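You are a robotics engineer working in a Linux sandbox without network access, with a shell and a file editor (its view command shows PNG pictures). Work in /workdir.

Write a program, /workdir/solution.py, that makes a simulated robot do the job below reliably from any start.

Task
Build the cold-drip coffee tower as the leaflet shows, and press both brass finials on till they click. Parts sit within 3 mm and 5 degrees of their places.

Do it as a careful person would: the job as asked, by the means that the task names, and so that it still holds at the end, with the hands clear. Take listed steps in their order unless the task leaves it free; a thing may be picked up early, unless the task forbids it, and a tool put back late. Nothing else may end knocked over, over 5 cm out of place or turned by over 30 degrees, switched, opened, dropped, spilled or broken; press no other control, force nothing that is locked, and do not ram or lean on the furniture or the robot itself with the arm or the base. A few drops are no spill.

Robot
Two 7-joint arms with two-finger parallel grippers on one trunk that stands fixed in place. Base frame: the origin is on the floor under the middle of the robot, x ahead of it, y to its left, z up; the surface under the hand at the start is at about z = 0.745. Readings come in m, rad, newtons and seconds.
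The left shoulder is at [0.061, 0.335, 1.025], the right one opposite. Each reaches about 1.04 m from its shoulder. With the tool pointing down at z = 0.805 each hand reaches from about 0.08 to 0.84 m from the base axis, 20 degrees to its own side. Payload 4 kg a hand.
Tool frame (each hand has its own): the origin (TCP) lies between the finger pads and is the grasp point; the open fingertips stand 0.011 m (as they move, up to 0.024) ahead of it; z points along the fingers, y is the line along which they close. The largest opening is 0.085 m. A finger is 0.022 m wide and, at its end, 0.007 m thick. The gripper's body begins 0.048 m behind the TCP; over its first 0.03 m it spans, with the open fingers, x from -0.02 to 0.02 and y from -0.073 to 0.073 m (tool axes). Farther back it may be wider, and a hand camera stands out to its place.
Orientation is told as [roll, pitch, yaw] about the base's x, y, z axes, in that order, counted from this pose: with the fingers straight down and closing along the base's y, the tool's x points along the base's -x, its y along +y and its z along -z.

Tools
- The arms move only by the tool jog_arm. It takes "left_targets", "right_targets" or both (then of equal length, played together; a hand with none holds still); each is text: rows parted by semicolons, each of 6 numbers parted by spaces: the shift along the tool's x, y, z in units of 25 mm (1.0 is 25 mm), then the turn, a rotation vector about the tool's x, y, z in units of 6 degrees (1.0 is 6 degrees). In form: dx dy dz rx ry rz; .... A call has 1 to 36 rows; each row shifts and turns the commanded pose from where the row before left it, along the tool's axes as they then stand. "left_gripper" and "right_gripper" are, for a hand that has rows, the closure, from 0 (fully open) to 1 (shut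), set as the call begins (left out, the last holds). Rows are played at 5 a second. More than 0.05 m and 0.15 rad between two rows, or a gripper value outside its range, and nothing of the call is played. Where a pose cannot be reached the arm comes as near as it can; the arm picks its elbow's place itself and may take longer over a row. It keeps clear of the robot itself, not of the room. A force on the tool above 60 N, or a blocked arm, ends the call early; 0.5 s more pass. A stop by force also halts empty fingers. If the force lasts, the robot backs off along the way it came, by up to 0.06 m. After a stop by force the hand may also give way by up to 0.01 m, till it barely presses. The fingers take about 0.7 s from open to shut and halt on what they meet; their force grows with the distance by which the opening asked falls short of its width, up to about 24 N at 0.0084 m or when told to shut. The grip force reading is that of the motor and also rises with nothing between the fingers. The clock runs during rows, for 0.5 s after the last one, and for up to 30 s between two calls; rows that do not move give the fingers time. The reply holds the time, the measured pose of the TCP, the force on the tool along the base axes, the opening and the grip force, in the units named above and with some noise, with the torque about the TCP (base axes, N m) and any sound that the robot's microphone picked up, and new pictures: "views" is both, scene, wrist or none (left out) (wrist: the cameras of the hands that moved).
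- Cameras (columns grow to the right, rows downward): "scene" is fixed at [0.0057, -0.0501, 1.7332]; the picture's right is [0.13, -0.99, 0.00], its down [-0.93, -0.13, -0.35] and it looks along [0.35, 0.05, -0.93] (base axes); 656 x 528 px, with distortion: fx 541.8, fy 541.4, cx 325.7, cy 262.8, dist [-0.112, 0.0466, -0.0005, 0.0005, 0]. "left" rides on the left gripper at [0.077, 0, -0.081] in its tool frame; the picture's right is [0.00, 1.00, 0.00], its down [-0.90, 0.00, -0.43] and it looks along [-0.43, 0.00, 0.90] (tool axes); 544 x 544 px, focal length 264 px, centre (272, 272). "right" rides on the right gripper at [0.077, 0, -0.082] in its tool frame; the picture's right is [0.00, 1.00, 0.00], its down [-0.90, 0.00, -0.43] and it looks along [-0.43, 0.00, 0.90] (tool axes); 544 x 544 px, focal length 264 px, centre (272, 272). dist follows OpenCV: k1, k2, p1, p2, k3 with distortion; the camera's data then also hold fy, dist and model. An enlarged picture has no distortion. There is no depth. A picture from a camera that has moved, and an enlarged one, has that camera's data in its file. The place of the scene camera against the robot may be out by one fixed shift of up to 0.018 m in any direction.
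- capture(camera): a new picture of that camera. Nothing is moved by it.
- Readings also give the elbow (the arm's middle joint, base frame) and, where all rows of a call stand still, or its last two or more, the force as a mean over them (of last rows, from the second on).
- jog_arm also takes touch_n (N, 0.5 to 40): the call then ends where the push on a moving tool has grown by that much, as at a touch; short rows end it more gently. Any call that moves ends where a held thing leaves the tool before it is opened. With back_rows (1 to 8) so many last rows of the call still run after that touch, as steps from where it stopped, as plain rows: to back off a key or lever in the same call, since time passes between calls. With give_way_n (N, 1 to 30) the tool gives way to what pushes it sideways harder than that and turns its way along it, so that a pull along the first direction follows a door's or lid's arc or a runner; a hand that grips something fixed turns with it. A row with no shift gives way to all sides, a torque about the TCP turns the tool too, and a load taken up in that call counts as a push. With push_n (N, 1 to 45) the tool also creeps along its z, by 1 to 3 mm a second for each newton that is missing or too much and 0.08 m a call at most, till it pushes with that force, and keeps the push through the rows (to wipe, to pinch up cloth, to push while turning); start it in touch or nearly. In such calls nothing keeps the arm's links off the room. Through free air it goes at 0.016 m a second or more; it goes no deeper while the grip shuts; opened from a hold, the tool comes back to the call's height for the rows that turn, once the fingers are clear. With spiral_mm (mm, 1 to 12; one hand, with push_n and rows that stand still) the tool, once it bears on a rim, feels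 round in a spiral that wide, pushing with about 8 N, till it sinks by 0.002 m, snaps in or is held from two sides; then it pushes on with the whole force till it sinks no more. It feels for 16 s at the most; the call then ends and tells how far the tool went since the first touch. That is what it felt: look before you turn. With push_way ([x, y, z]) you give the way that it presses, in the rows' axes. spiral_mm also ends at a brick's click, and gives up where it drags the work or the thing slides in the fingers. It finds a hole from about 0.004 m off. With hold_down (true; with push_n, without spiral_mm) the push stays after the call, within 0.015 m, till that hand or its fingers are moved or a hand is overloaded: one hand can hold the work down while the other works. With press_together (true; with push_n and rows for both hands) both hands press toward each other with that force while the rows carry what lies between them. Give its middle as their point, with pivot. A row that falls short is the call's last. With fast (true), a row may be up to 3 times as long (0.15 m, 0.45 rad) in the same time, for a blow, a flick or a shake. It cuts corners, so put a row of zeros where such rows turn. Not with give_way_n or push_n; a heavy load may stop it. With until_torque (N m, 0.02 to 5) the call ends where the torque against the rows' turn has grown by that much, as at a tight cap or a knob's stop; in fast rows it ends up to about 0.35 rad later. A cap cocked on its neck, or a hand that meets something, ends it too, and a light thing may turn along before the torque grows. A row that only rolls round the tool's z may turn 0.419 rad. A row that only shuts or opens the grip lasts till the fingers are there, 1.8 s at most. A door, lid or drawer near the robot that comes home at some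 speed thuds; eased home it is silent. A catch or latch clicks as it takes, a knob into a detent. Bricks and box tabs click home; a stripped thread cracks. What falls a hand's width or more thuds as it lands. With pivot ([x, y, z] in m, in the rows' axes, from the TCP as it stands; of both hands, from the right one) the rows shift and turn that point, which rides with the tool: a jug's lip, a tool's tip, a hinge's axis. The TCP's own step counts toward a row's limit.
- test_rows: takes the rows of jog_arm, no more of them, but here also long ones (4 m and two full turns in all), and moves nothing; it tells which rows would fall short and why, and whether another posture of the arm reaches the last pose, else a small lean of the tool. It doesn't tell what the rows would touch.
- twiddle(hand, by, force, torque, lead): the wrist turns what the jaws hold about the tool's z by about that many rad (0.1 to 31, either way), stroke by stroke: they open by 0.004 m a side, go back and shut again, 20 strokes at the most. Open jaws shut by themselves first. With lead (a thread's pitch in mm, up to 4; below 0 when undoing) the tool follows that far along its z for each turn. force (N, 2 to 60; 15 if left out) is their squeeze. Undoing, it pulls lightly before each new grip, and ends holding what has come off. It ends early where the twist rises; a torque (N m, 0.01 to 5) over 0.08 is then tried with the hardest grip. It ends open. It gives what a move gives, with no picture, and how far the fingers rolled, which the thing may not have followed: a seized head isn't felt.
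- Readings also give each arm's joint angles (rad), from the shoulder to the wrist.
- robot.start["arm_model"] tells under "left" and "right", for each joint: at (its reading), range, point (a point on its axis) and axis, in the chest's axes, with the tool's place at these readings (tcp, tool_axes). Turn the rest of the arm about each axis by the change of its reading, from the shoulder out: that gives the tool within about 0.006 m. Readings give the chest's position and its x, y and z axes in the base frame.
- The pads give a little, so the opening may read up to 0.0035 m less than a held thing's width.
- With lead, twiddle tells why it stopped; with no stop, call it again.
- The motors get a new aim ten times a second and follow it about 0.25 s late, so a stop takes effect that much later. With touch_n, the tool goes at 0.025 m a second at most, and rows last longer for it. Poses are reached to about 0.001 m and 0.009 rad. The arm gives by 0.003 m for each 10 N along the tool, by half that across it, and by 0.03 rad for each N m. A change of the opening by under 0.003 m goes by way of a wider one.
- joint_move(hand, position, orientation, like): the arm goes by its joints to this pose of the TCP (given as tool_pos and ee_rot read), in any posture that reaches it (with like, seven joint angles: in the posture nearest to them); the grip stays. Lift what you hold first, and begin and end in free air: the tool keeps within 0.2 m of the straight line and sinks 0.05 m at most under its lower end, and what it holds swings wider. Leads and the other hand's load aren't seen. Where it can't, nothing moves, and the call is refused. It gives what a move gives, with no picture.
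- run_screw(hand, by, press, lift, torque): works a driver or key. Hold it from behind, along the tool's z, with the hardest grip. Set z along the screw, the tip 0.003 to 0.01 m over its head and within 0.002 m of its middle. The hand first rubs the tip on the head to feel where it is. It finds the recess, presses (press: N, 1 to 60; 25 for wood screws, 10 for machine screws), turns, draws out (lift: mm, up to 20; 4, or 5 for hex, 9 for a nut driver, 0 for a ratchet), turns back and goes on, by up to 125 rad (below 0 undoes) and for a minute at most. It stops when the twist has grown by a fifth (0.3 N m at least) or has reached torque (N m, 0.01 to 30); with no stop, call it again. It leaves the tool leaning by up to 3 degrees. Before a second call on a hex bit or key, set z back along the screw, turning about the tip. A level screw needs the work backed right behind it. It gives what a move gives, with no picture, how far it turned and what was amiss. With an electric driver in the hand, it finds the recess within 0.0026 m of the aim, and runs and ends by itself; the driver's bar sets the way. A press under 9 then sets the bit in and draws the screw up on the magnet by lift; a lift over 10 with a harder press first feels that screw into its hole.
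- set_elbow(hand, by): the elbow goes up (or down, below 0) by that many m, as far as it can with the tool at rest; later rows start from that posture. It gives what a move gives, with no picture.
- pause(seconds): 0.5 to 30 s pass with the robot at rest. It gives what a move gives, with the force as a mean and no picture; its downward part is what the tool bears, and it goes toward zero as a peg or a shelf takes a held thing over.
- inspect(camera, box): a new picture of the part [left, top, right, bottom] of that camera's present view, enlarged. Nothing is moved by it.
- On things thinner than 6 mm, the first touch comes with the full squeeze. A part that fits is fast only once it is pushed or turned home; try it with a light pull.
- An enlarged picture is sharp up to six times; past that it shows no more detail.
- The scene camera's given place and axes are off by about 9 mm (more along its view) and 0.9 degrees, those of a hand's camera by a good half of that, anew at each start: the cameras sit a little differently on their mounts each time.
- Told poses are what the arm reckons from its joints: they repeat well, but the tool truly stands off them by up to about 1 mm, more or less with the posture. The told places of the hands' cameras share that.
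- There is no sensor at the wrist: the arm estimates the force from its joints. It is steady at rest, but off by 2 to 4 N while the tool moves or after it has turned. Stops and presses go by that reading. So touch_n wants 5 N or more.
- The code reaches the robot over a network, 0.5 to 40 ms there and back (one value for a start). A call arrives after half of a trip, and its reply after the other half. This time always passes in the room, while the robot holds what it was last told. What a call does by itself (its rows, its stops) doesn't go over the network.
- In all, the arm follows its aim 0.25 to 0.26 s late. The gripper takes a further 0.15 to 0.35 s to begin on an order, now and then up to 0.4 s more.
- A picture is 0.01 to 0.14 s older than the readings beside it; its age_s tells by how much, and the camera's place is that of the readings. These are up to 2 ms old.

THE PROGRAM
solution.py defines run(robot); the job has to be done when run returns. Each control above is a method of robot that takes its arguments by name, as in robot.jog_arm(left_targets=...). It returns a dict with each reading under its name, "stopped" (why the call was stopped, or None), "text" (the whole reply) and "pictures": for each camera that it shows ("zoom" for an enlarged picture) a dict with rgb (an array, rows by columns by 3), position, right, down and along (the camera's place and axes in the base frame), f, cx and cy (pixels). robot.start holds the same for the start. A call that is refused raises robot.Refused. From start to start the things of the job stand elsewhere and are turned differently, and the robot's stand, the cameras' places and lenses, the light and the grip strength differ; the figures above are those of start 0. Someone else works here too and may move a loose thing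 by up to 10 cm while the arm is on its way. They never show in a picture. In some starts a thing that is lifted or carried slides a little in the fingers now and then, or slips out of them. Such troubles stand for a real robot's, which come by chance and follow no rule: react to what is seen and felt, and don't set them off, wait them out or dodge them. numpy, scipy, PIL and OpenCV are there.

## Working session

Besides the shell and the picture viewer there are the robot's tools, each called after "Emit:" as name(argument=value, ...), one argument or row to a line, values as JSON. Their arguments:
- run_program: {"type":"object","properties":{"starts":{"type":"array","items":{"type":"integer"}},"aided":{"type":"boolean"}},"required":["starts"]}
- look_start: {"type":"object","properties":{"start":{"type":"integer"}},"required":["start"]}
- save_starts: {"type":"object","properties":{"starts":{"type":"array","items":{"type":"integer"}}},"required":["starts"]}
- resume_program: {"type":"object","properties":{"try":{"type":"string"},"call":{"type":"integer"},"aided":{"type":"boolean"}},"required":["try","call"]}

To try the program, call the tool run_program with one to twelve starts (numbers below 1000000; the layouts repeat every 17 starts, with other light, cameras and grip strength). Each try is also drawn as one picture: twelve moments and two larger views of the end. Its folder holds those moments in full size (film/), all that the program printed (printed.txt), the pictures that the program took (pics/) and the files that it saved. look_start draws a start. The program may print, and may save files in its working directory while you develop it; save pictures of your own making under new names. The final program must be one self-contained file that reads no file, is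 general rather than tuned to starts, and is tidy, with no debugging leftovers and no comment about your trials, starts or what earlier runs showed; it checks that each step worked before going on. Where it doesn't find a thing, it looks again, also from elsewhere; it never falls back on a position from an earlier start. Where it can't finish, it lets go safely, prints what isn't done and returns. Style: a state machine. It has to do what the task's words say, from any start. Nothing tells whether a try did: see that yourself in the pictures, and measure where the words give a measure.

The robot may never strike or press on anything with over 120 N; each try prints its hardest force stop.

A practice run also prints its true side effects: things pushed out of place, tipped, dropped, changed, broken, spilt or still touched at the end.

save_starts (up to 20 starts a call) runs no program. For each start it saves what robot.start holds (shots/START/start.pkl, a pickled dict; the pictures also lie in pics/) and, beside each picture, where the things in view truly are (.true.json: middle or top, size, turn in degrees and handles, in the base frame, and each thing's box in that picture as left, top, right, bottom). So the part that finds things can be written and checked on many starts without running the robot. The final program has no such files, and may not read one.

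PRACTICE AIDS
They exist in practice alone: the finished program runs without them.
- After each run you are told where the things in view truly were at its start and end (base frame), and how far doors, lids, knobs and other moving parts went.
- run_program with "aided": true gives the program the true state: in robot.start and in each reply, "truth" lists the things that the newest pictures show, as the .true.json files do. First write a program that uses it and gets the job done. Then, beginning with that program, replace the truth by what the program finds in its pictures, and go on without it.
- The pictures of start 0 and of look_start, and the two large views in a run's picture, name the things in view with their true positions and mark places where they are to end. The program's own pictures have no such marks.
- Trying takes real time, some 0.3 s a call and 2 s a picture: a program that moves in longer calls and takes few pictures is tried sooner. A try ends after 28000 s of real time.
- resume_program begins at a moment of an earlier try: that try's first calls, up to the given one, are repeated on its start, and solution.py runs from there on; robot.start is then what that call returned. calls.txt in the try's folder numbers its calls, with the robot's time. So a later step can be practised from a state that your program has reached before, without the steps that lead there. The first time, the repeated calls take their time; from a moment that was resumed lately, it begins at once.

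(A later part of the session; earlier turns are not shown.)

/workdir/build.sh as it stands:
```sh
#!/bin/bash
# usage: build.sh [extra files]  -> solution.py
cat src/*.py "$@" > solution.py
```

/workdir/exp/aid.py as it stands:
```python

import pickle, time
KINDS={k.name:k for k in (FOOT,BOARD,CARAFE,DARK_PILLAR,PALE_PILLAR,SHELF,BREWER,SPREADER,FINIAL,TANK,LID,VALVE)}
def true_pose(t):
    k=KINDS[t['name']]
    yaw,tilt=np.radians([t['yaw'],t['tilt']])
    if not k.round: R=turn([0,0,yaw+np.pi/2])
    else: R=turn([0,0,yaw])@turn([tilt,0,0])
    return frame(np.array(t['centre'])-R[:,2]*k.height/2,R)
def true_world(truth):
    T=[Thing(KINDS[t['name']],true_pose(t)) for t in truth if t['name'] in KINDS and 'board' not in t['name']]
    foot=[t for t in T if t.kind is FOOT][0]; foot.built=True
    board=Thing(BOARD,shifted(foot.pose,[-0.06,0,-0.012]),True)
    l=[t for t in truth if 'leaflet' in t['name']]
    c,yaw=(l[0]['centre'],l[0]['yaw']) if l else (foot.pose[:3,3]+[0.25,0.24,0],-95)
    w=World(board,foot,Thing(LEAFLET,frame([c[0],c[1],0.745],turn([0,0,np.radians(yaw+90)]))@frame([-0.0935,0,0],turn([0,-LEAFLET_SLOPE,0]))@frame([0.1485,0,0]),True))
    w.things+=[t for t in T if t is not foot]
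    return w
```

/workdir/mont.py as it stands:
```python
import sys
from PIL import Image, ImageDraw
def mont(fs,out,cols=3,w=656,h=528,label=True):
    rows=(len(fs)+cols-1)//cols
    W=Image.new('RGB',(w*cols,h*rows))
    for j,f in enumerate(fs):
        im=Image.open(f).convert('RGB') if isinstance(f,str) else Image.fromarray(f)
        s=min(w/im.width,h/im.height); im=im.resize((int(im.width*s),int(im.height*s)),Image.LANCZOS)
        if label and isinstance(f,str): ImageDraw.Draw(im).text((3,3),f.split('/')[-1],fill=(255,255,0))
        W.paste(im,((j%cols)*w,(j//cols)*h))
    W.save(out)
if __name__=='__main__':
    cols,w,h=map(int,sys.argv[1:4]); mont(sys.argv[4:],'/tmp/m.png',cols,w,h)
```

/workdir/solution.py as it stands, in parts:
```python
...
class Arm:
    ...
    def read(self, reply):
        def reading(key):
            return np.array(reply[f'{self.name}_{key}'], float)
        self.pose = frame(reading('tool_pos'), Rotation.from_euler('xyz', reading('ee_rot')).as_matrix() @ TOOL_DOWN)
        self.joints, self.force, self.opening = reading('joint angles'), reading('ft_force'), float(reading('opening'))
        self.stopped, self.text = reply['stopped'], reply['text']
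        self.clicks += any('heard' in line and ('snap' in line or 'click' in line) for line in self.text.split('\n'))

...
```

```bash
cd /workdir && cat src/d_views.py src/e_detect.py; cat exp/dev.py
```

```text
# ---------------------------------------------------------------- pictures and model fitting

def nudge(values):
    """A pose from three shifts and a rotation vector."""
    return frame(values[:3], turn(values[3:6]))


def blocked(solids, points, eye):
    """Which of the points a solid hides from the eye."""
    hidden = np.zeros(len(points), bool)
    if not len(points):
        return hidden
    middle = points.mean(0)
    extent = np.linalg.norm(points - middle, axis=1).max()
    sight = middle + np.linspace(0, 1, 12)[:, None] * (eye - middle)
    for solid in solids:
        if solid.distance(sight).min() > extent + np.linalg.norm(eye - middle) / 20:
            continue
        start = (points - solid.pose[:3, 3]) @ solid.pose[:3, :3]
        ray = (eye - points) @ solid.pose[:3, :3] + 1e-9
        half = np.array(solid.half) - 0.0004
        flats = half if len(half) == 3 else half[[0, 0, 1]]
        ends = (np.array([-flats, flats])[:, None] - start) / ray
        enter, leave = ends.min(0).max(1), ends.max(0).min(1)
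        if len(half) == 2:
            a, b = (ray[:, :2] ** 2).sum(1), (ray[:, :2] * start[:, :2]).sum(1)
            root = np.sqrt(np.maximum(b * b - a * ((start[:, :2] ** 2).sum(1) - half[0] ** 2), 0))
            enter, leave = np.maximum(enter, (-b - root) / a), np.minimum(leave, (-b + root) / a)
        hidden |= (leave > np.maximum(enter, 0) + 1e-6) & (enter < 1)
    return hidden


def ring(at, radius, height, spacing):
    """Points round a level circle, and their outward directions."""
    angles = np.linspace(0, 2 * np.pi, max(8, int(2 * np.pi * radius / spacing)), endpoint=False)
    outward = np.column_stack([np.cos(angles), np.sin(angles), 0 * angles])
    return np.array([*at, height]) + radius * outward, outward


def stations(a, b, spacing):
    count = max(1, round(np.linalg.norm(b - a) / spacing))
    return a + (np.arange(count)[:, None] + 0.5) / count * (b - a)


def lathe_edges(lathe, eye, spacing):
    """The rims that face the eye (of a glass wall, all but its floor's), and the two contour lines of each wall."""
    corners, glass = lathe.profile, lathe.colour == 'glass'
    runs = unit(np.diff(corners, axis=0))
    closed = np.allclose(corners[0], corners[-1])
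    for i, (radius, height) in enumerate(corners[:len(corners) - closed]):
        faces = [runs[j] for j in (i - 1, i) if (0 <= j or closed) and j < len(runs)]
        if radius == 0 or (len(faces) == 2 and faces[0] @ faces[1] > 0.9):
            continue
        points, outward = ring(lathe.at, radius, height, spacing)
        facing = [((dz * outward - dr * UP) * (eye - points)).sum(1) > 0 for dr, dz in faces]
        convex = faces[0][0] * faces[-1][1] - faces[0][1] * faces[-1][0] >= 0
        seen = (np.any if convex else np.all)(facing, 0) | (glass and height > 0.003)
        yield points[seen], np.cross(UP, outward[seen])
    offset = eye[:2] - lathe.at
    for a, b, (dr, dz) in zip(corners, corners[1:], runs):
        cosine = (a[0] + dr / dz * (eye[2] - a[1])) / (np.hypot(*offset) + 1e-9) if dz > 0 else 2
        for side in (-1, 1) if abs(cosine) < 1 else ():
            angle = np.arctan2(offset[1], offset[0]) + side * np.arccos(cosine)
            ends = [np.array([lathe.at[0] + r * np.cos(angle), lathe.at[1] + r * np.sin(angle), z]) for r, z in (a, b)]
            points = stations(*ends, spacing)
            yield points, np.tile(unit(ends[1] - ends[0]), (len(points), 1))


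def slab_edges(slab, eye, spacing):
    facing = np.column_stack([eye < slab.spans[:, 0], eye > slab.spans[:, 1]])
    for along, first, second in itertools.product(range(3), range(2), range(2)):
        i, j = (along + 1) % 3, (along + 2) % 3
        if facing[i, first] or facing[j, second]:
            ends = np.zeros((2, 3))
            ends[:, along], ends[:, i], ends[:, j] = slab.spans[along], slab.spans[i, first], slab.spans[j, second]
            points = stations(*ends, spacing)
            yield points, np.tile(np.eye(3)[along], (len(points), 1))


def outline(kind, eye, spacing):
    """Points on the edges of a kind that show from the eye, with their directions; all in the part's frame."""
    edges = [edge for lathe in kind.lathes for edge in lathe_edges(lathe, eye, spacing)]
    edges += [edge for slab in kind.slabs for edge in slab_edges(slab, eye, spacing)]
    for x, y, height, radius in kind.holes:
        if unit(eye - (x, y, height))[2] * np.sign(height - kind.height / 2) > 0.2:
            points, outward = ring((x, y), radius, height, spacing / 2)
            edges.append((points, np.cross(UP, outward)))
    points, directions = (np.concatenate(column) for column in zip(*edges))
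    seen = ~blocked(kind.opaque, points, eye)
    return points[seen], directions[seen]


def group_outline(members, eye, spacing):
    """The same for several things, whose poses and the eye are given in one frame; they may hide each other."""
    edges = []
    for thing in members:
        points, directions = outline(thing.kind, place(inverse(thing.pose), eye), spacing)
        points = place(thing.pose, points)
        seen = ~blocked([solid for other in members if other is not thing for solid in other.opaque()], points, eye)
        edges.append((points[seen], directions[seen] @ thing.pose[:3, :3].T))
    return tuple(np.concatenate(column) for column in zip(*edges))


class Lens:
    """What is learnt about a hand camera: how it really sits on its mount, and how it renders the board's colour."""

    def __init__(self):
        self.seat = np.eye(4)
        self.tint = np.array([4.8, 0.145, 0.225])


class View:
    """A picture of a hand camera, as lightness and two colour channels (red - green, green - blue, all in logs)."""

    def __init__(self, picture, lens, tool, opening):
        axes = np.column_stack([picture['right'], picture['down'], picture['along']])
        self.told, self.lens, self.tool = frame(picture['position'], turn(turn_of(axes))), lens, tool
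        self.drift = np.eye(4)
        self.f, self.centre = picture['f'], np.array([picture['cx'], picture['cy']]) - 0.5
        logs = np.log(cv2.GaussianBlur(np.asarray(picture['rgb'], np.float32), (0, 0), 0.9) + 12)
        self.image = cv2.transform(logs, np.array([[0.3, 0.5, 0.2], [1, -1, 0], [0, 1, -1]], np.float32))
        self.noise = float(np.median(np.linalg.norm(self.image[:, 2:] - self.image[:, :-2], axis=2))) / 2
        self.free = np.ones(self.image.shape[:2], np.uint8)
        for solid in hand_boxes(opening):
            seen = place(inverse(self.pose) @ tool @ solid.pose, cube(0, np.array(solid.half) + 0.002))
            seen[:, 2] = np.maximum(seen[:, 2], 0.01)
            cv2.fillConvexPoly(self.free, cv2.convexHull(self.pixels(seen).astype(np.int32)), 0)

    def unmasked(self):
        """The same view with the hand not blanked out."""
        twin = copy.copy(self)
        twin.free = np.ones_like(self.free)
        return twin

    @property
    def pose(self):
        return self.drift @ self.told @ self.lens.seat

    def pixels(self, seen):
        """Pixels of points that are given in the camera's frame."""
        return self.f * seen[..., :2] / np.maximum(seen[..., 2:], 1e-3) + self.centre

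    def project(self, points):
        return self.pixels(place(inverse(self.pose), points))

    def shows(self, pixels):
        column, row = np.rint(np.moveaxis(pixels, -1, 0)).astype(int)
        height, width = self.free.shape
        inside = (column > 2) & (column < width - 3) & (row > 2) & (row < height - 3)
        return inside & (self.free[row.clip(0, height - 1), column.clip(0, width - 1)] > 0)

    def edges(self, model, relative, spacing, blockers):
        """The visible edge points of a kind, or of a list of things, at this pose in the camera's frame.

        Also gives their pixels and their normals in the picture.
        """
        trace = outline if isinstance(model, Kind) else group_outline
        points, directions = trace(model, inverse(relative)[:3, 3], spacing)
        seen = place(relative, points)
        pixels = self.pixels(seen)
        run = (self.pixels(seen + 1e-4 * directions @ relative[:3, :3].T) - pixels) * seen[:, 2:] / self.f / 1e-4
        keep = self.shows(pixels) & (np.linalg.norm(run, axis=1) > 0.25)
        keep[keep] = ~blocked(blockers, place(self.pose, seen[keep]), self.pose[:3, 3])
        return points[keep], pixels[keep], unit(run[keep]) @ [[0, 1], [-1, 0]]

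    def crossings(self, pixels, normals, span):
        """Offsets (pixels) and strengths (0 to 1) of the clearest edges along each normal."""
        steps = np.arange(-span - 2, span + 3.0)
        grid = (pixels[:, None, None] + steps[:, None, None] * normals[:, None, None] +
                np.arange(-4, 5, 2.0)[:, None] * (normals @ [[0, 1], [-1, 0]])[:, None, None]).astype(np.float32)
        profile = cv2.remap(self.image, grid.reshape(len(pixels), -1, 2), None, cv2.INTER_LINEAR,
                            borderMode=cv2.BORDER_REPLICATE).reshape(*grid.shape[:3], 3).mean(2)
        slope = np.linalg.norm(profile[:, 2:] - profile[:, :-2], axis=2) / 2
        before, peak, after = slope[:, :-2], slope[:, 1:-1], slope[:, 2:]
        offsets = steps[2:-2] + (before - after) / np.minimum(2 * (before + after - 2 * peak), -1e-9)
        excess = np.maximum(peak - 0.8 * self.noise, 0)
        strengths = np.where((peak >= before) & (peak > after), excess / (excess + 1.5 * self.noise + 0.002), 0)
        best = np.argsort(-strengths, axis=1)[:, :5]
        return np.take_along_axis(offsets, best, 1), np.take_along_axis(strengths, best, 1)


def fit(model, views, relative, spread, reaches, blockers=(), start=None):
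    """Fits parameters so that the model's edges fall on edges in the views.

    relative(parameters, view) is the part's pose in that camera's frame; spread says how far each parameter
    may lie from zero. Gives the parameters and the support: the share of the edges that were found in place.
    """
    spread = np.asarray(spread, float)
    values = np.zeros(len(spread)) if start is None else np.array(start, float)
    spacing, support = np.clip(model.radius / 12, 0.001, 0.004) if isinstance(model, Kind) else 0.003, 0.0
    for reach in reaches:
        rows = []
        for view in views:
            points, pixels, normals = view.edges(model, relative(values, view), spacing, blockers)
            if len(points) < 5:
                continue
            scale = place(relative(values, view), points)[:, 2:] / view.f
            rates = [((view.pixels(place(relative(values + step, view), points)) - pixels) * normals).sum(1) / 1e-5
                     for step in 1e-5 * np.eye(len(values))]
            offsets, strengths = view.crossings(pixels, normals, int(2.5 * reach / scale.mean()) + 3)
            rows.append((np.column_stack(rates) * scale, offsets * scale, strengths, np.maximum(reach, 0.8 * scale)))
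        if not rows:
            return values, 0.0
        rates, offsets, strengths, width = (np.concatenate(column) for column in zip(*rows))
        change = np.zeros(len(values))
        for _ in range(6):
            pull = strengths ** 2 * np.exp(-0.5 * ((offsets - (rates @ change)[:, None]) / width) ** 2)
            total = pull.sum(1)
            weighted = rates.T * (total / (total + 0.15) / width[:, 0] ** 2 / 8)
            change = np.linalg.solve(weighted @ rates + np.diag(spread ** -2.0),
                                     weighted @ ((pull * offsets).sum(1) / (total + 1e-9)) - values / spread ** 2)
        values = values + change
        miss = (offsets - (rates @ change)[:, None]) / np.maximum(width, 0.0005)
        support = float((strengths * np.exp(-0.5 * miss ** 2)).max(1).mean())
    return values, support


# ---------------------------------------------------------------- finding things

@functools.cache
def facets(kind):
    """Points spread over a kind's opaque faces, clear of their rims: places, normals times areas, colours."""
    spacing, faces = np.clip(kind.extent / 14, 0.002, 0.03), []
    for slab in kind.slabs:
        grid = [stations(low, high, spacing)[:, 0] for low, high in slab.spans[:2, :, None]]
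        points = np.array([(x, y, slab.spans[2, 1]) for x, y in itertools.product(*grid)])
        faces.append((points, np.tile(UP * spacing ** 2, (len(points), 1)), [slab.colour] * len(points)))
    for lathe in kind.lathes:
        for a, b in zip(lathe.profile, lathe.profile[1:]) if lathe.colour != 'glass' else ():
            bands = stations(a, b, spacing) if b[1] >= a[1] else ()
            for radius, height in bands:
                points, outward = ring(lathe.at, radius, height, spacing)
                normals = ((b - a)[1] * outward - (b - a)[0] * UP) / len(bands) * 2 * np.pi * radius / len(points)
                under_glass = a[0] > b[0] and any(other.colour == 'glass' for other in kind.lathes)
                faces.append((points, normals, ['grey' if under_glass else lathe.colour] * len(points)))
    points, normals, colours = (np.concatenate(column) for column in zip(*faces))
    keep = np.ones(len(points), bool)
    for x, y, height, radius in kind.holes:
        keep &= np.linalg.norm(points - (x, y, height), axis=1) > radius + 0.001
    return points[keep], normals[keep], colours[keep]


def patches(kind, eye):
    """The facets that show from the eye (in the part's frame): places, apparent areas, colours."""
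    points, normals, colours = facets(kind)
    rays = unit(eye - points)
    areas = (normals * rays).sum(1)
    seen = areas > 0.3 * np.linalg.norm(normals, axis=1)
    seen[seen] = ~blocked(kind.opaque, points[seen], eye)
    return points[seen], areas[seen], colours[seen]


# Ranges of lightness, red - green and green - blue against the board's colour, and how softly they end.
COLOURS = {'teal': ((-9, 9), (-9, -0.32), (-0.35, 0)), 'brass': ((-9, 9), (0.05, 0.3), (0.28, 9)),
           'walnut': ((-9, -0.15), (0.055, 0.3), (-0.17, 0.07)), 'maple': ((-9, 0), (0.05, 0.13), (0.08, 0.2)),
           'beige': ((-9, 9), (-0.02, 0.02), (-0.04, 0.04)), 'black': ((-9, -0.45), (-0.18, -0.04), (-0.28, -0.1)),
           'grey': ((-9, 9), (-0.14, -0.05), (-0.26, -0.11))}
SOFTNESS = (0.25, 0.045, 0.08)
DIRECTIONS, EDGE_MARKS, COLOUR_MARKS = 6, 40, 12


def likeness(values, colour):
    beyond = [np.maximum(low - channel, channel - high) / softness
              for channel, (low, high), softness in zip(np.moveaxis(values, -1, 0), COLOURS[colour], SOFTNESS)]
    return np.clip(1 - np.maximum.reduce(beyond), 0, 1).astype(np.float32)


def spread_out(layer, width):
    """Lets each value reach about this many pixels to all sides, fading."""
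    widened = layer
    for reach, share in ((0.5, 1.0), (1.0, 0.75), (1.6, 0.35)):
        size = 2 * round(reach * width) + 1
        widened = np.maximum(widened, share * cv2.dilate(layer, cv2.getStructuringElement(cv2.MORPH_ELLIPSE, (size, size))))
    return widened


def sharp_edges(view):
    """For each direction of the normal, the strength (0 to 1) of the sharp edges in the view."""
    right, down = (cv2.Sobel(view.image, cv2.CV_32F, *order, scale=1 / 8) for order in ((1, 0), (0, 1)))
    normals = [(np.cos(angle), np.sin(angle)) for angle in np.arange(DIRECTIONS) * np.pi / DIRECTIONS]

    def moved(layer, x, y):
        return cv2.warpAffine(layer, np.array([[1, 0, x], [0, 1, y]]), layer.shape[1::-1], borderMode=cv2.BORDER_REPLICATE)
    slopes = []
    for x, y in normals:
        slope = float(x) * right + float(y) * down
        slopes.append(np.linalg.norm(slope + moved(slope, -2 * y, 2 * x) + moved(slope, 2 * y, -2 * x), axis=2) / 3)
    steepest, layers = np.max(slopes, 0), []
    for slope, (x, y) in zip(slopes, normals):
        crest = (slope >= moved(slope, x, y)) & (slope >= moved(slope, -x, -y)) & (slope > 0.85 * steepest)
        excess = np.maximum(slope - np.minimum(moved(slope, 3 * x, 3 * y), moved(slope, -3 * x, -3 * y)) - view.noise, 0)
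        layers.append((crest * excess / (excess + 1.5 * view.noise + 0.003)).astype(np.float32))
    return layers


class Clues:
    """A view laid out for quick look-up: what speaks for an edge of each direction and for each colour.

    What the known things account for speaks neither for nor against anything.
    """

    def __init__(self, view, blur, known=()):
        self.view = view
        shown, unexplained = view.free.copy(), np.ones_like(view.free)
        for thing in known:
            if thing.kind.round or thing.kind is LEAFLET:
                cv2.fillConvexPoly(shown, cv2.convexHull(view.project(place(thing.pose, thing.kind.skin)).clip(-3e3, 3e3).astype(np.int32)), 0)
        if known:
            column, row = np.rint(view.edges(known, inverse(view.pose), 0.0015, ())[1]).astype(int).T
            unexplained[row, column] = 0
        unexplained = cv2.erode(shown & unexplained, np.ones((7, 7), np.uint8))
        edges = [layer * unexplained for layer in sharp_edges(view)]
        self.unrest = cv2.integral((np.max(edges, 0) > 0.4).astype(np.uint8))
        width = blur * view.f / max(view.pose[2, 3] - 0.76, 0.1)
        layers = [np.dstack([(spread_out(layer, width) - 0.3) * unexplained, unexplained]) for layer in edges]
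        for colour in COLOURS:
            alike = shown * likeness(view.image - view.lens.tint, colour)
            layers.append(np.dstack([(spread_out(alike, width / 2) - 0.7) * shown, shown]))
        self.stack = np.vstack([(100 * layer).astype(np.int8) for layer in layers])

    def restless(self, point, radius):
        """The length of the unexplained edges within a radius of the point."""
        seen = place(inverse(self.view.pose), point)
        scale = self.view.f / seen[2]
        (left, top), (right, bottom) = np.clip(self.view.pixels(seen) + np.array([[-1], [1]]) * radius * scale,
                                               0, self.view.free.shape[::-1]).astype(int)
        table = self.unrest
        return (table[bottom, right] - table[top, right] - table[bottom, left] + table[top, left]) / scale


def evenly(weights, count):
    return np.searchsorted(np.cumsum(weights), (np.arange(count) + 0.5) / count * np.sum(weights))


@functools.cache
def sketches(kind):
    """Edge marks, their directions, colour marks and their layers, about the middle, for views every 10 degrees off the axis."""
    rows, count = [], EDGE_MARKS * (1 if kind.round else 3)
    for angle in np.radians(np.arange(0, 181, 10)).clip(0.03, np.pi - 0.03) if kind.round else [0.0]:
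        ray = np.array([np.sin(angle), 0, np.cos(angle)])
        eye = kind.middle + ray * (0.38 if kind.round else 5.0)
        points, directions = outline(kind, eye, kind.extent / 40)
        marks = evenly(np.linalg.norm(np.cross(directions, ray), axis=1) ** 2 + 1e-6, count)
        spots, areas, colours = patches(kind, eye)
        if not len(spots):
            spots, areas, colours = facets(kind)[0], np.ones(len(facets(kind)[0])), facets(kind)[2]
        shares = {colour: areas[colours == colour].sum() for colour in set(colours)}
        picks = evenly(areas / np.array([shares[colour] for colour in colours]) ** 0.6, COLOUR_MARKS)
        rows.append((np.vstack([points[marks], spots[picks]]) - kind.middle, directions[marks],
                     [DIRECTIONS + list(COLOURS).index(colour) for colour in colours[picks]]))
    return [np.array(column) for column in zip(*rows)]


def scan(kind, turns, middles, clues):
    """Scores for the kind with each of the turns (axes) and its middle at each of the points."""
    totals = np.zeros((2, len(middles), len(turns)))
    for clue in clues:
        view, (height, _) = clue.view, clue.view.free.shape
        camera, frames, which = inverse(view.pose), turns, np.zeros(len(turns), int)
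        ray = unit(view.pose[:3, 3] - middles.mean(0))
        if kind.round:
            axis = turns[:, :, 2]
            side = unit(np.cross(axis, ray + 1e-6))
            frames = np.stack([np.cross(side, axis), side, axis], 2)
            which = np.rint(np.arccos(np.clip(axis @ ray, -1, 1)) / (10 * DEG)).astype(int)
        marks, directions, colours = (column[which] for column in sketches(kind))
        frames = (camera[:3, :3] @ frames).transpose(0, 2, 1)
        marks, directions, centres = marks @ frames, directions @ frames, place(camera, middles)
        sight = marks[:, :directions.shape[1]] + centres.mean(0)
        run = directions[..., :2] - sight[..., :2] * directions[..., 2:] / sight[..., 2:]
        layers = np.hstack([np.rint(np.arctan2(run[..., 0], -run[..., 1]) * DIRECTIONS / np.pi) % DIRECTIONS, colours])
        x, y, z = centres.T.astype(np.float32)[:, :, None] + marks.reshape(-1, 3).T.astype(np.float32)[:, None]
        z = np.float32(view.f) / np.maximum(z, 0.02)
        x, y = x * z + np.float32(view.centre[0]), y * z + np.float32(view.centre[1])
        x[(y < 0) | (y > height - 1)] = -9
        values = cv2.remap(clue.stack, x, y + (height * layers.ravel()).astype(np.float32), None, cv2.INTER_NEAREST)
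        weights = np.r_[np.full(directions.shape[1], 0.65 / directions.shape[1]), np.full(COLOUR_MARKS, 0.35 / COLOUR_MARKS)]
        sums = values.reshape(-1, 2 * len(weights)).astype(np.float32) @ np.kron(weights[:, None], np.eye(2)).astype(np.float32)
        totals += sums.T.reshape(totals.shape)
    return totals[0] / (totals[1] + 50)


def posed(kind, middle, axes):
    return frame(middle - axes @ kind.middle, axes)


def rest_turns(kind, tilt):
    """The turns at which a kind can rest with this tilt, close enough for a scan, and the height of its middle."""
    tipped = turn((0, tilt * DEG, 0))
    count = 1 if kind.round and tilt in (0, 180) else int(np.clip(kind.extent / 0.0015, 12, 60))
    turns = [turn(UP * angle) @ tipped for angle in np.arange(count) / count * np.pi * (2 if kind.round else 1)]
    return np.array(turns), -((kind.skin - kind.middle) @ tipped[2]).min()


def best_views(point, views, count):
    """Of the views that show the point: the nearest, and those that differ most from the ones chosen."""
    rest = [view for view in views if place(inverse(view.pose), point)[2] > 0 and view.shows(view.project(point))]
    chosen = []

    def worth(view):
        ray = view.pose[:3, 3] - point
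        novelty = min([angle_between(ray, other.pose[:3, 3] - point) for other in chosen] + [0.5])
        return (novelty + 0.15) * np.sqrt(view.f) / np.linalg.norm(ray)
    while rest and len(chosen) < count:
        chosen.append(max(rest, key=worth))
        rest.remove(chosen[-1])
    return chosen


def refit(thing, views, blockers, shift, swing, reaches):
    """Moves the thing onto its edges in the views; shift and swing say how freely, along and about x, y and z.

    Wide reaches may be drawn to the wrong edges, so the finest ones are also tried alone.
    """
    middle, axes = thing.middle(), thing.pose[:3, :3]

    def pose(values):
        return posed(thing.kind, middle + values[:3], turn(values[3:]) @ axes)
    fits = [fit(thing.kind, views, lambda values, view: inverse(view.pose) @ pose(values),
                np.r_[np.broadcast_to(shift, 3), np.broadcast_to(swing, 3)], stages, blockers) for stages in (reaches, reaches[-2:])]
    thing.pose = pose(fits[fits[1][1] > fits[0][1] + 0.03][0])


@dataclass
class Verdict:
    """How well the views bear out a thing: the shares of its edges and colours that show, and the edge length in view."""
    edges: float
    colours: float
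    length: float
    exposure: float

    @property
    def merit(self):
        """Above zero if the thing is borne out."""
        return self.edges - 0.36 - 0.2 * (1 - self.colours) - 0.4 * max(0.0, 0.6 - self.colours) - max(0.0, 0.4 - self.exposure)


def judge(thing, views, blockers, tolerance=0.0006):
    kind, spacing = thing.kind, np.clip(thing.kind.radius / 12, 0.001, 0.004)
    found, whole, tally = [np.zeros(0)], 1e-9, {}
    for view in views:
        relative = inverse(view.pose) @ thing.pose
        eye = inverse(relative)[:3, 3]
        _, pixels, normals = view.edges(kind, relative, spacing, blockers)
        whole += len(outline(kind, eye, spacing)[0])
        if len(pixels):
            width = max(1.0, tolerance * view.f / np.linalg.norm(eye - kind.middle))
            offsets, strengths = view.crossings(pixels, normals, int(2 * width) + 3)
            found.append((strengths * np.exp(-0.5 * (offsets / width) ** 2)).max(1))
        points, areas, colours = patches(kind, eye)
        points = place(thing.pose, points)
        pixels = view.project(points)
        seen = view.shows(pixels)
        seen[seen] = ~blocked(blockers, points[seen], view.pose[:3, 3])
        for colour in set(colours[seen]):
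            these = seen & (colours == colour)
            column, row = np.rint(pixels[these]).astype(int).T
            alike = likeness(view.image[row, column] - view.lens.tint, colour)
            tally[colour] = tally.get(colour, 0) + np.array([alike @ areas[these], areas[these].sum()])
    found = np.concatenate(found)
    hits, areas = np.array([*tally.values(), (0.5e-6, 1e-6)]).T
    return Verdict(found.sum() / max(len(found), 1), hits / areas @ areas ** 0.4 / (areas ** 0.4).sum(),
                   len(found) * spacing / max(len(views), 1), len(found) / whole)
import glob,sys,pickle,time
sys.path.insert(0,'/workdir')
for _f in sorted(glob.glob('/workdir/src/*.py'))+['/workdir/exp/aid.py']: exec(compile(open(_f).read(),_f,'exec'))
from mont import mont
np.set_printoptions(precision=2,suppress=True,linewidth=200)
def load(p):
    d=pickle.load(open(p,'rb')); d['lens']={'left':Lens(),'right':Lens()}
    for m in d['meta']:
        m['pic']['rgb']=cv2.imdecode(m['pic']['rgb'],1)
        m['view']=View(m['pic'],d['lens'][m['hand']],m['tool'],m['opening']); m['view'].rgb=m['pic']['rgb']
    d['world']=true_world(d['truth'])
    return d
def overlay(view,items,up=1,gain=1.4,spacing=0.002,crop=None):
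    im=cv2.resize(np.clip(view.rgb*gain,0,255).astype('u1'),None,fx=up,fy=up,interpolation=cv2.INTER_CUBIC)
    for kind,pose in items:
        _,px,_=view.edges(kind,inverse(view.pose)@pose,spacing,[])
        for u,v in px: cv2.circle(im,(int(((u+.5)*up-.5)*16),int(((v+.5)*up-.5)*16)),12,(255,0,255),-1,cv2.LINE_AA,4)
    return im
KINDS = {k.name: k for k in (FOOT, BOARD, LEAFLET, CARAFE, DARK_PILLAR, PALE_PILLAR, SHELF, BREWER, SPREADER, FINIAL, TANK, LID, VALVE)}
class Shots:
    def __init__(s, run):
        s.raw = pickle.load(open(sorted(glob.glob('/workdir/runs/%s*/shots.pkl' % run),key=len)[0], 'rb')); s.lens = {'left': Lens(), 'right': Lens()}
        for m in s.raw: s.lens[m['hand']].seat = m['seat']; s.lens[m['hand']].tint = m['tint']
    def view(s, i):
        m = s.raw[i]; p = dict(m['pic']); p['rgb'] = cv2.imdecode(p['rgb'], 1)
        v = View(p, s.lens[m['hand']], m['tool'], m['opening']); v.rgb = p['rgb']; v.number = i
        return v
    def world(s, i):
        th = [Thing(KINDS[n], p.copy(), b) for n, p, b in s.raw[i]['things']]
        w = World(*th[:3]); w.things = th; return w
def show(ims, cols, size=544, name='/tmp/m.png'):
    ims = [cv2.resize(im, (size, size), interpolation=cv2.INTER_AREA) for im in ims]
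    ims += [ims[0] * 0] * (-len(ims) % cols)
    cv2.imwrite(name, np.vstack([np.hstack(ims[i:i + cols]) for i in range(0, len(ims), cols)])[..., ::-1])
class FakeArm: pass
def replay_gauge(S, i, leeway=0.002, hold=None):
    """Runs Hand.gauge on the saved shot i."""
    m = S.raw[i]; W = S.world(i); v = S.view(i)
    h = Hand.__new__(Hand); h.world = W; h.load = W.things[m['load']]; h.hold = m['hold'].copy() if hold is None else hold
    h.arm = FakeArm(); h.arm.pose = m['tool']; h.arm.opening = m['opening']; h.shoot = lambda pts=None: v
    goal = Berth(*m['goal']); th = Thing(h.load.kind, goal.pose)
    bearers = [t for t in [W.foot] + W.parts(True) if overlap(th, t.solids()) > -0.002]
    r = h.gauge(goal, bearers, leeway)
    return r, h, v, bearers
def true_of(m, kind, near):
    c = [t for t in m['truth'] if t['name'] == kind.name]
    return np.array(min(c, key=lambda t: np.linalg.norm(np.array(t['centre']) - near))['centre']) if c else np.full(3, np.nan)
```

```bash
cd /workdir && ./build.sh exp/hooks.py && python3 -c "import ast;ast.parse(open('solution.py').read())"
```

```text
(no output)
```

Emit:
run_program(
  starts=[18,19,20,22],
  aided=true,
)

```text
start 18: the program ran to its end; ended at 1409 s after 762 calls; force stops 0; side effects: none; picture: runs/020_start18/film.png
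truly, at the start (base frame, m): carafe middle [0.553, 0.333, 0.807], turned -131.0 degrees; long dark pillar middle [0.54, 0.245, 0.832], turned -90.0 degrees; short pale pillar middle [0.54, -0.135, 0.82], turned -90.0 degrees; tower shelf middle [0.335, 0.15, 0.774], turned -90.0 degrees; long dark pillar middle [0.54, 0.185, 0.832], turned -90.0 degrees; short pale pillar middle [0.54, -0.195, 0.82], turned -90.0 degrees; tower shelf middle [0.335, -0.1, 0.774], turned -90.0 degrees; short brew cylinder middle [0.38, 0.445, 0.77], turned 5.0 degrees; drip spreader middle [0.486, 0.194, 0.77], turned -7.0 degrees; tall water tank middle [0.404, -0.365, 0.804], turned -114.0 degrees; tank lid middle [0.579, -0.355, 0.754], turned 124.0 degrees; drip valve rod middle [0.335, -0.265, 0.816], turned -90.0 degrees; brass finial middle [0.421, -0.143, 0.769], turned 142.0 degrees; brass finial middle [0.3, -0.288, 0.769], turned 173.0 degrees; slate foot middle [0.495, 0.025, 0.775], turned -90.0 degrees; beige parts board middle [0.435, 0.025, 0.8], turned -90.0 degrees
truly, at the end (base frame, m): carafe middle [0.494, 0.024, 0.827], turned -1.0 degrees; long dark pillar middle [0.495, -0.05, 0.852], turned 30.0 degrees; short pale pillar middle [0.495, -0.05, 0.975], turned -105.0 degrees; tower shelf middle [0.495, 0.025, 1.017], turned -90.0 degrees; long dark pillar middle [0.495, 0.1, 0.852], turned 150.0 degrees; short pale pillar middle [0.495, 0.1, 0.975], turned -120.0 degrees; tower shelf middle [0.495, 0.025, 0.907], turned -90.0 degrees; short brew cylinder middle [0.496, 0.026, 0.925], turned -167.0 degrees; drip spreader middle [0.495, 0.025, 0.968], turned -161.0 degrees; tall water tank middle [0.495, 0.025, 1.057], turned 66.0 degrees; tank lid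 middle [0.495, 0.026, 1.119], turned -115.0 degrees; drip valve rod middle [0.495, 0.026, 1.09], turned 61.0 degrees; brass finial middle [0.495, 0.1, 1.035], turned 88.0 degrees; brass finial middle [0.495, -0.05, 1.035], turned 98.0 degrees
468 The short brew cylinder is not in its place.
627 The short brew cylinder is not in its place.
1409 The tower is built and both finials clicked.

start 19: the program ran to its end; ended at 1415 s after 818 calls; force stops 0; side effects: none; picture: runs/020_start19/film.png
truly, at the start (base frame, m): carafe middle [0.442, 0.279, 0.807], turned -66.0 degrees; long dark pillar middle [0.49, 0.195, 0.832], turned -90.0 degrees; short pale pillar middle [0.49, -0.185, 0.82], turned -90.0 degrees; tower shelf middle [0.285, 0.1, 0.774], turned -90.0 degrees; long dark pillar middle [0.49, 0.135, 0.832], turned -90.0 degrees; short pale pillar middle [0.49, -0.245, 0.82], turned -90.0 degrees; tower shelf middle [0.285, -0.15, 0.774], turned -90.0 degrees; short brew cylinder middle [0.318, 0.274, 0.794], turned 160.0 degrees; drip spreader middle [0.411, 0.169, 0.77], turned -63.0 degrees; tall water tank middle [0.416, -0.276, 0.816], turned -151.0 degrees; tank lid middle [0.589, -0.309, 0.754], turned -91.0 degrees; drip valve rod middle [0.285, -0.315, 0.816], turned -90.0 degrees; brass finial middle [0.213, -0.142, 0.756], turned -92.0 degrees; brass finial middle [0.358, -0.187, 0.769], turned -152.0 degrees; slate foot middle [0.445, -0.025, 0.775], turned -90.0 degrees; beige parts board middle [0.385, -0.025, 0.8], turned -90.0 degrees
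truly, at the end (base frame, m): carafe middle [0.445, -0.024, 0.827], turned 73.0 degrees; long dark pillar middle [0.445, -0.1, 0.852], turned -105.0 degrees; short pale pillar middle [0.445, 0.049, 0.975], turned -90.0 degrees; tower shelf middle [0.445, -0.025, 0.907], turned -90.0 degrees; long dark pillar middle [0.445, 0.05, 0.852], turned 120.0 degrees; short pale pillar middle [0.445, -0.101, 0.975], turned -135.0 degrees; tower shelf middle [0.445, -0.025, 1.017], turned -90.0 degrees; short brew cylinder middle [0.445, -0.026, 0.925], turned -95.0 degrees; drip spreader middle [0.445, -0.027, 0.968], turned 165.0 degrees; tall water tank middle [0.446, -0.025, 1.057], turned -133.0 degrees; tank lid middle [0.446, -0.025, 1.119], turned -1.0 degrees; drip valve rod middle [0.446, -0.026, 1.09], turned -147.0 degrees; brass finial middle [0.445, -0.101, 1.035], turned 90.0 degrees; brass finial middle [0.445, 0.049, 1.035], turned 114.0 degrees; drip tower leaflet middle [0.706, 0.178, 0.878], turned -104.0 degrees
295 Setback: the carafe slipped out of the fingers
696 Setback: the drip spreader slipped out of the fingers
1415 The tower is built and both finials clicked.

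start 20: the program ran to its end; ended at 988 s after 530 calls; force stops 0; side effects: none; picture: runs/020_start20/film.png
truly, at the start (base frame, m): carafe middle [0.466, 0.408, 0.775], turned 7.0 degrees; long dark pillar middle [0.49, 0.195, 0.832], turned -90.0 degrees; short pale pillar middle [0.49, -0.185, 0.82], turned -90.0 degrees; tower shelf middle [0.285, 0.1, 0.774], turned -90.0 degrees; long dark pillar middle [0.49, 0.135, 0.832], turned -90.0 degrees; short pale pillar middle [0.49, -0.245, 0.82], turned -90.0 degrees; tower shelf middle [0.285, -0.15, 0.774], turned -90.0 degrees; short brew cylinder middle [0.286, 0.243, 0.794], turned 110.0 degrees; drip spreader middle [0.416, 0.197, 0.77], turned 76.0 degrees; tall water tank middle [0.573, -0.153, 0.804], turned 124.0 degrees; tank lid middle [0.282, -0.415, 0.754], turned 142.0 degrees; drip valve rod middle [0.285, -0.315, 0.816], turned -90.0 degrees; brass finial middle [0.39, -0.395, 0.757], turned 9.0 degrees; brass finial middle [0.343, -0.235, 0.769], turned 12.0 degrees; drip tower leaflet middle [0.71, 0.132, 0.878], turned -93.0 degrees; slate foot middle [0.445, -0.025, 0.775], turned -90.0 degrees
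truly, at the end (base frame, m): carafe middle [0.445, -0.025, 0.827], turned -38.0 degrees; long dark pillar middle [0.445, -0.1, 0.852], turned -75.0 degrees; short pale pillar middle [0.446, -0.1, 0.975], turned -75.0 degrees; tower shelf middle [0.446, -0.025, 0.907], turned -90.0 degrees; long dark pillar middle [0.445, 0.05, 0.852], turned 135.0 degrees; short pale pillar middle [0.445, 0.05, 0.975], turned -76.0 degrees; tower shelf middle [0.446, -0.025, 1.017], turned -90.0 degrees; short brew cylinder middle [0.446, -0.025, 0.925], turned 109.0 degrees; drip spreader middle [0.446, -0.026, 0.968], turned -74.0 degrees; tall water tank middle [0.446, -0.024, 1.057], turned 124.0 degrees; tank lid middle [0.446, -0.025, 1.119], turned 98.0 degrees; drip valve rod middle [0.446, -0.025, 1.09], turned -180.0 degrees; brass finial middle [0.446, -0.1, 1.035], turned 38.0 degrees; brass finial middle [0.445, 0.05, 1.035], turned -18.0 degrees
988 The tower is built and both finials clicked.

start 22: the program ran to its end; ended at 1115 s after 625 calls; force stops 0; side effects: none; picture: runs/020_start22/film.png
truly, at the start (base frame, m): carafe middle [0.376, 0.311, 0.795], turned -39.0 degrees; long dark pillar middle [0.49, 0.145, 0.832], turned -90.0 degrees; short pale pillar middle [0.49, -0.235, 0.82], turned -90.0 degrees; tower shelf middle [0.285, 0.05, 0.774], turned -90.0 degrees; long dark pillar middle [0.49, 0.085, 0.832], turned -90.0 degrees; short pale pillar middle [0.49, -0.295, 0.82], turned -90.0 degrees; tower shelf middle [0.285, -0.2, 0.774], turned -90.0 degrees; short brew cylinder middle [0.31, 0.212, 0.794], turned -68.0 degrees; drip spreader middle [0.408, 0.145, 0.77], turned -9.0 degrees; tall water tank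 middle [0.56, -0.14, 0.804], turned 161.0 degrees; tank lid middle [0.31, -0.447, 0.761], turned -85.0 degrees; drip valve rod middle [0.285, -0.365, 0.816], turned -90.0 degrees; brass finial middle [0.378, -0.439, 0.757], turned 133.0 degrees; brass finial middle [0.48, -0.446, 0.757], turned -121.0 degrees; drip tower leaflet middle [0.673, 0.206, 0.878], turned -84.0 degrees; slate foot middle [0.445, -0.075, 0.775], turned -90.0 degrees
truly, at the end (base frame, m): carafe middle [0.446, -0.075, 0.827], turned 66.0 degrees; long dark pillar middle [0.445, -0.15, 0.852], turned -105.0 degrees; short pale pillar middle [0.446, -0.15, 0.975], turned -121.0 degrees; tower shelf middle [0.446, -0.074, 0.907], turned -90.0 degrees; long dark pillar middle [0.445, 0.0, 0.852], turned 106.0 degrees; short pale pillar middle [0.445, 0.0, 0.975], turned -180.0 degrees; tower shelf middle [0.445, -0.074, 1.017], turned -90.0 degrees; short brew cylinder middle [0.446, -0.074, 0.925], turned -68.0 degrees; drip spreader middle [0.447, -0.074, 0.968], turned -69.0 degrees; tall water tank middle [0.446, -0.073, 1.057], turned 146.0 degrees; tank lid middle [0.446, -0.074, 1.119], turned 93.0 degrees; drip valve rod middle [0.446, -0.075, 1.09], turned -180.0 degrees; brass finial middle [0.446, -0.15, 1.035], turned 0.0 degrees; brass finial middle [0.445, 0.0, 1.035], turned -121.0 degrees; drip tower leaflet middle [0.673, 0.206, 0.878], turned -84.0 degrees
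755 Setback: the fingers did not close on the brass finial
1115 The tower is built and both finials clicked.
```

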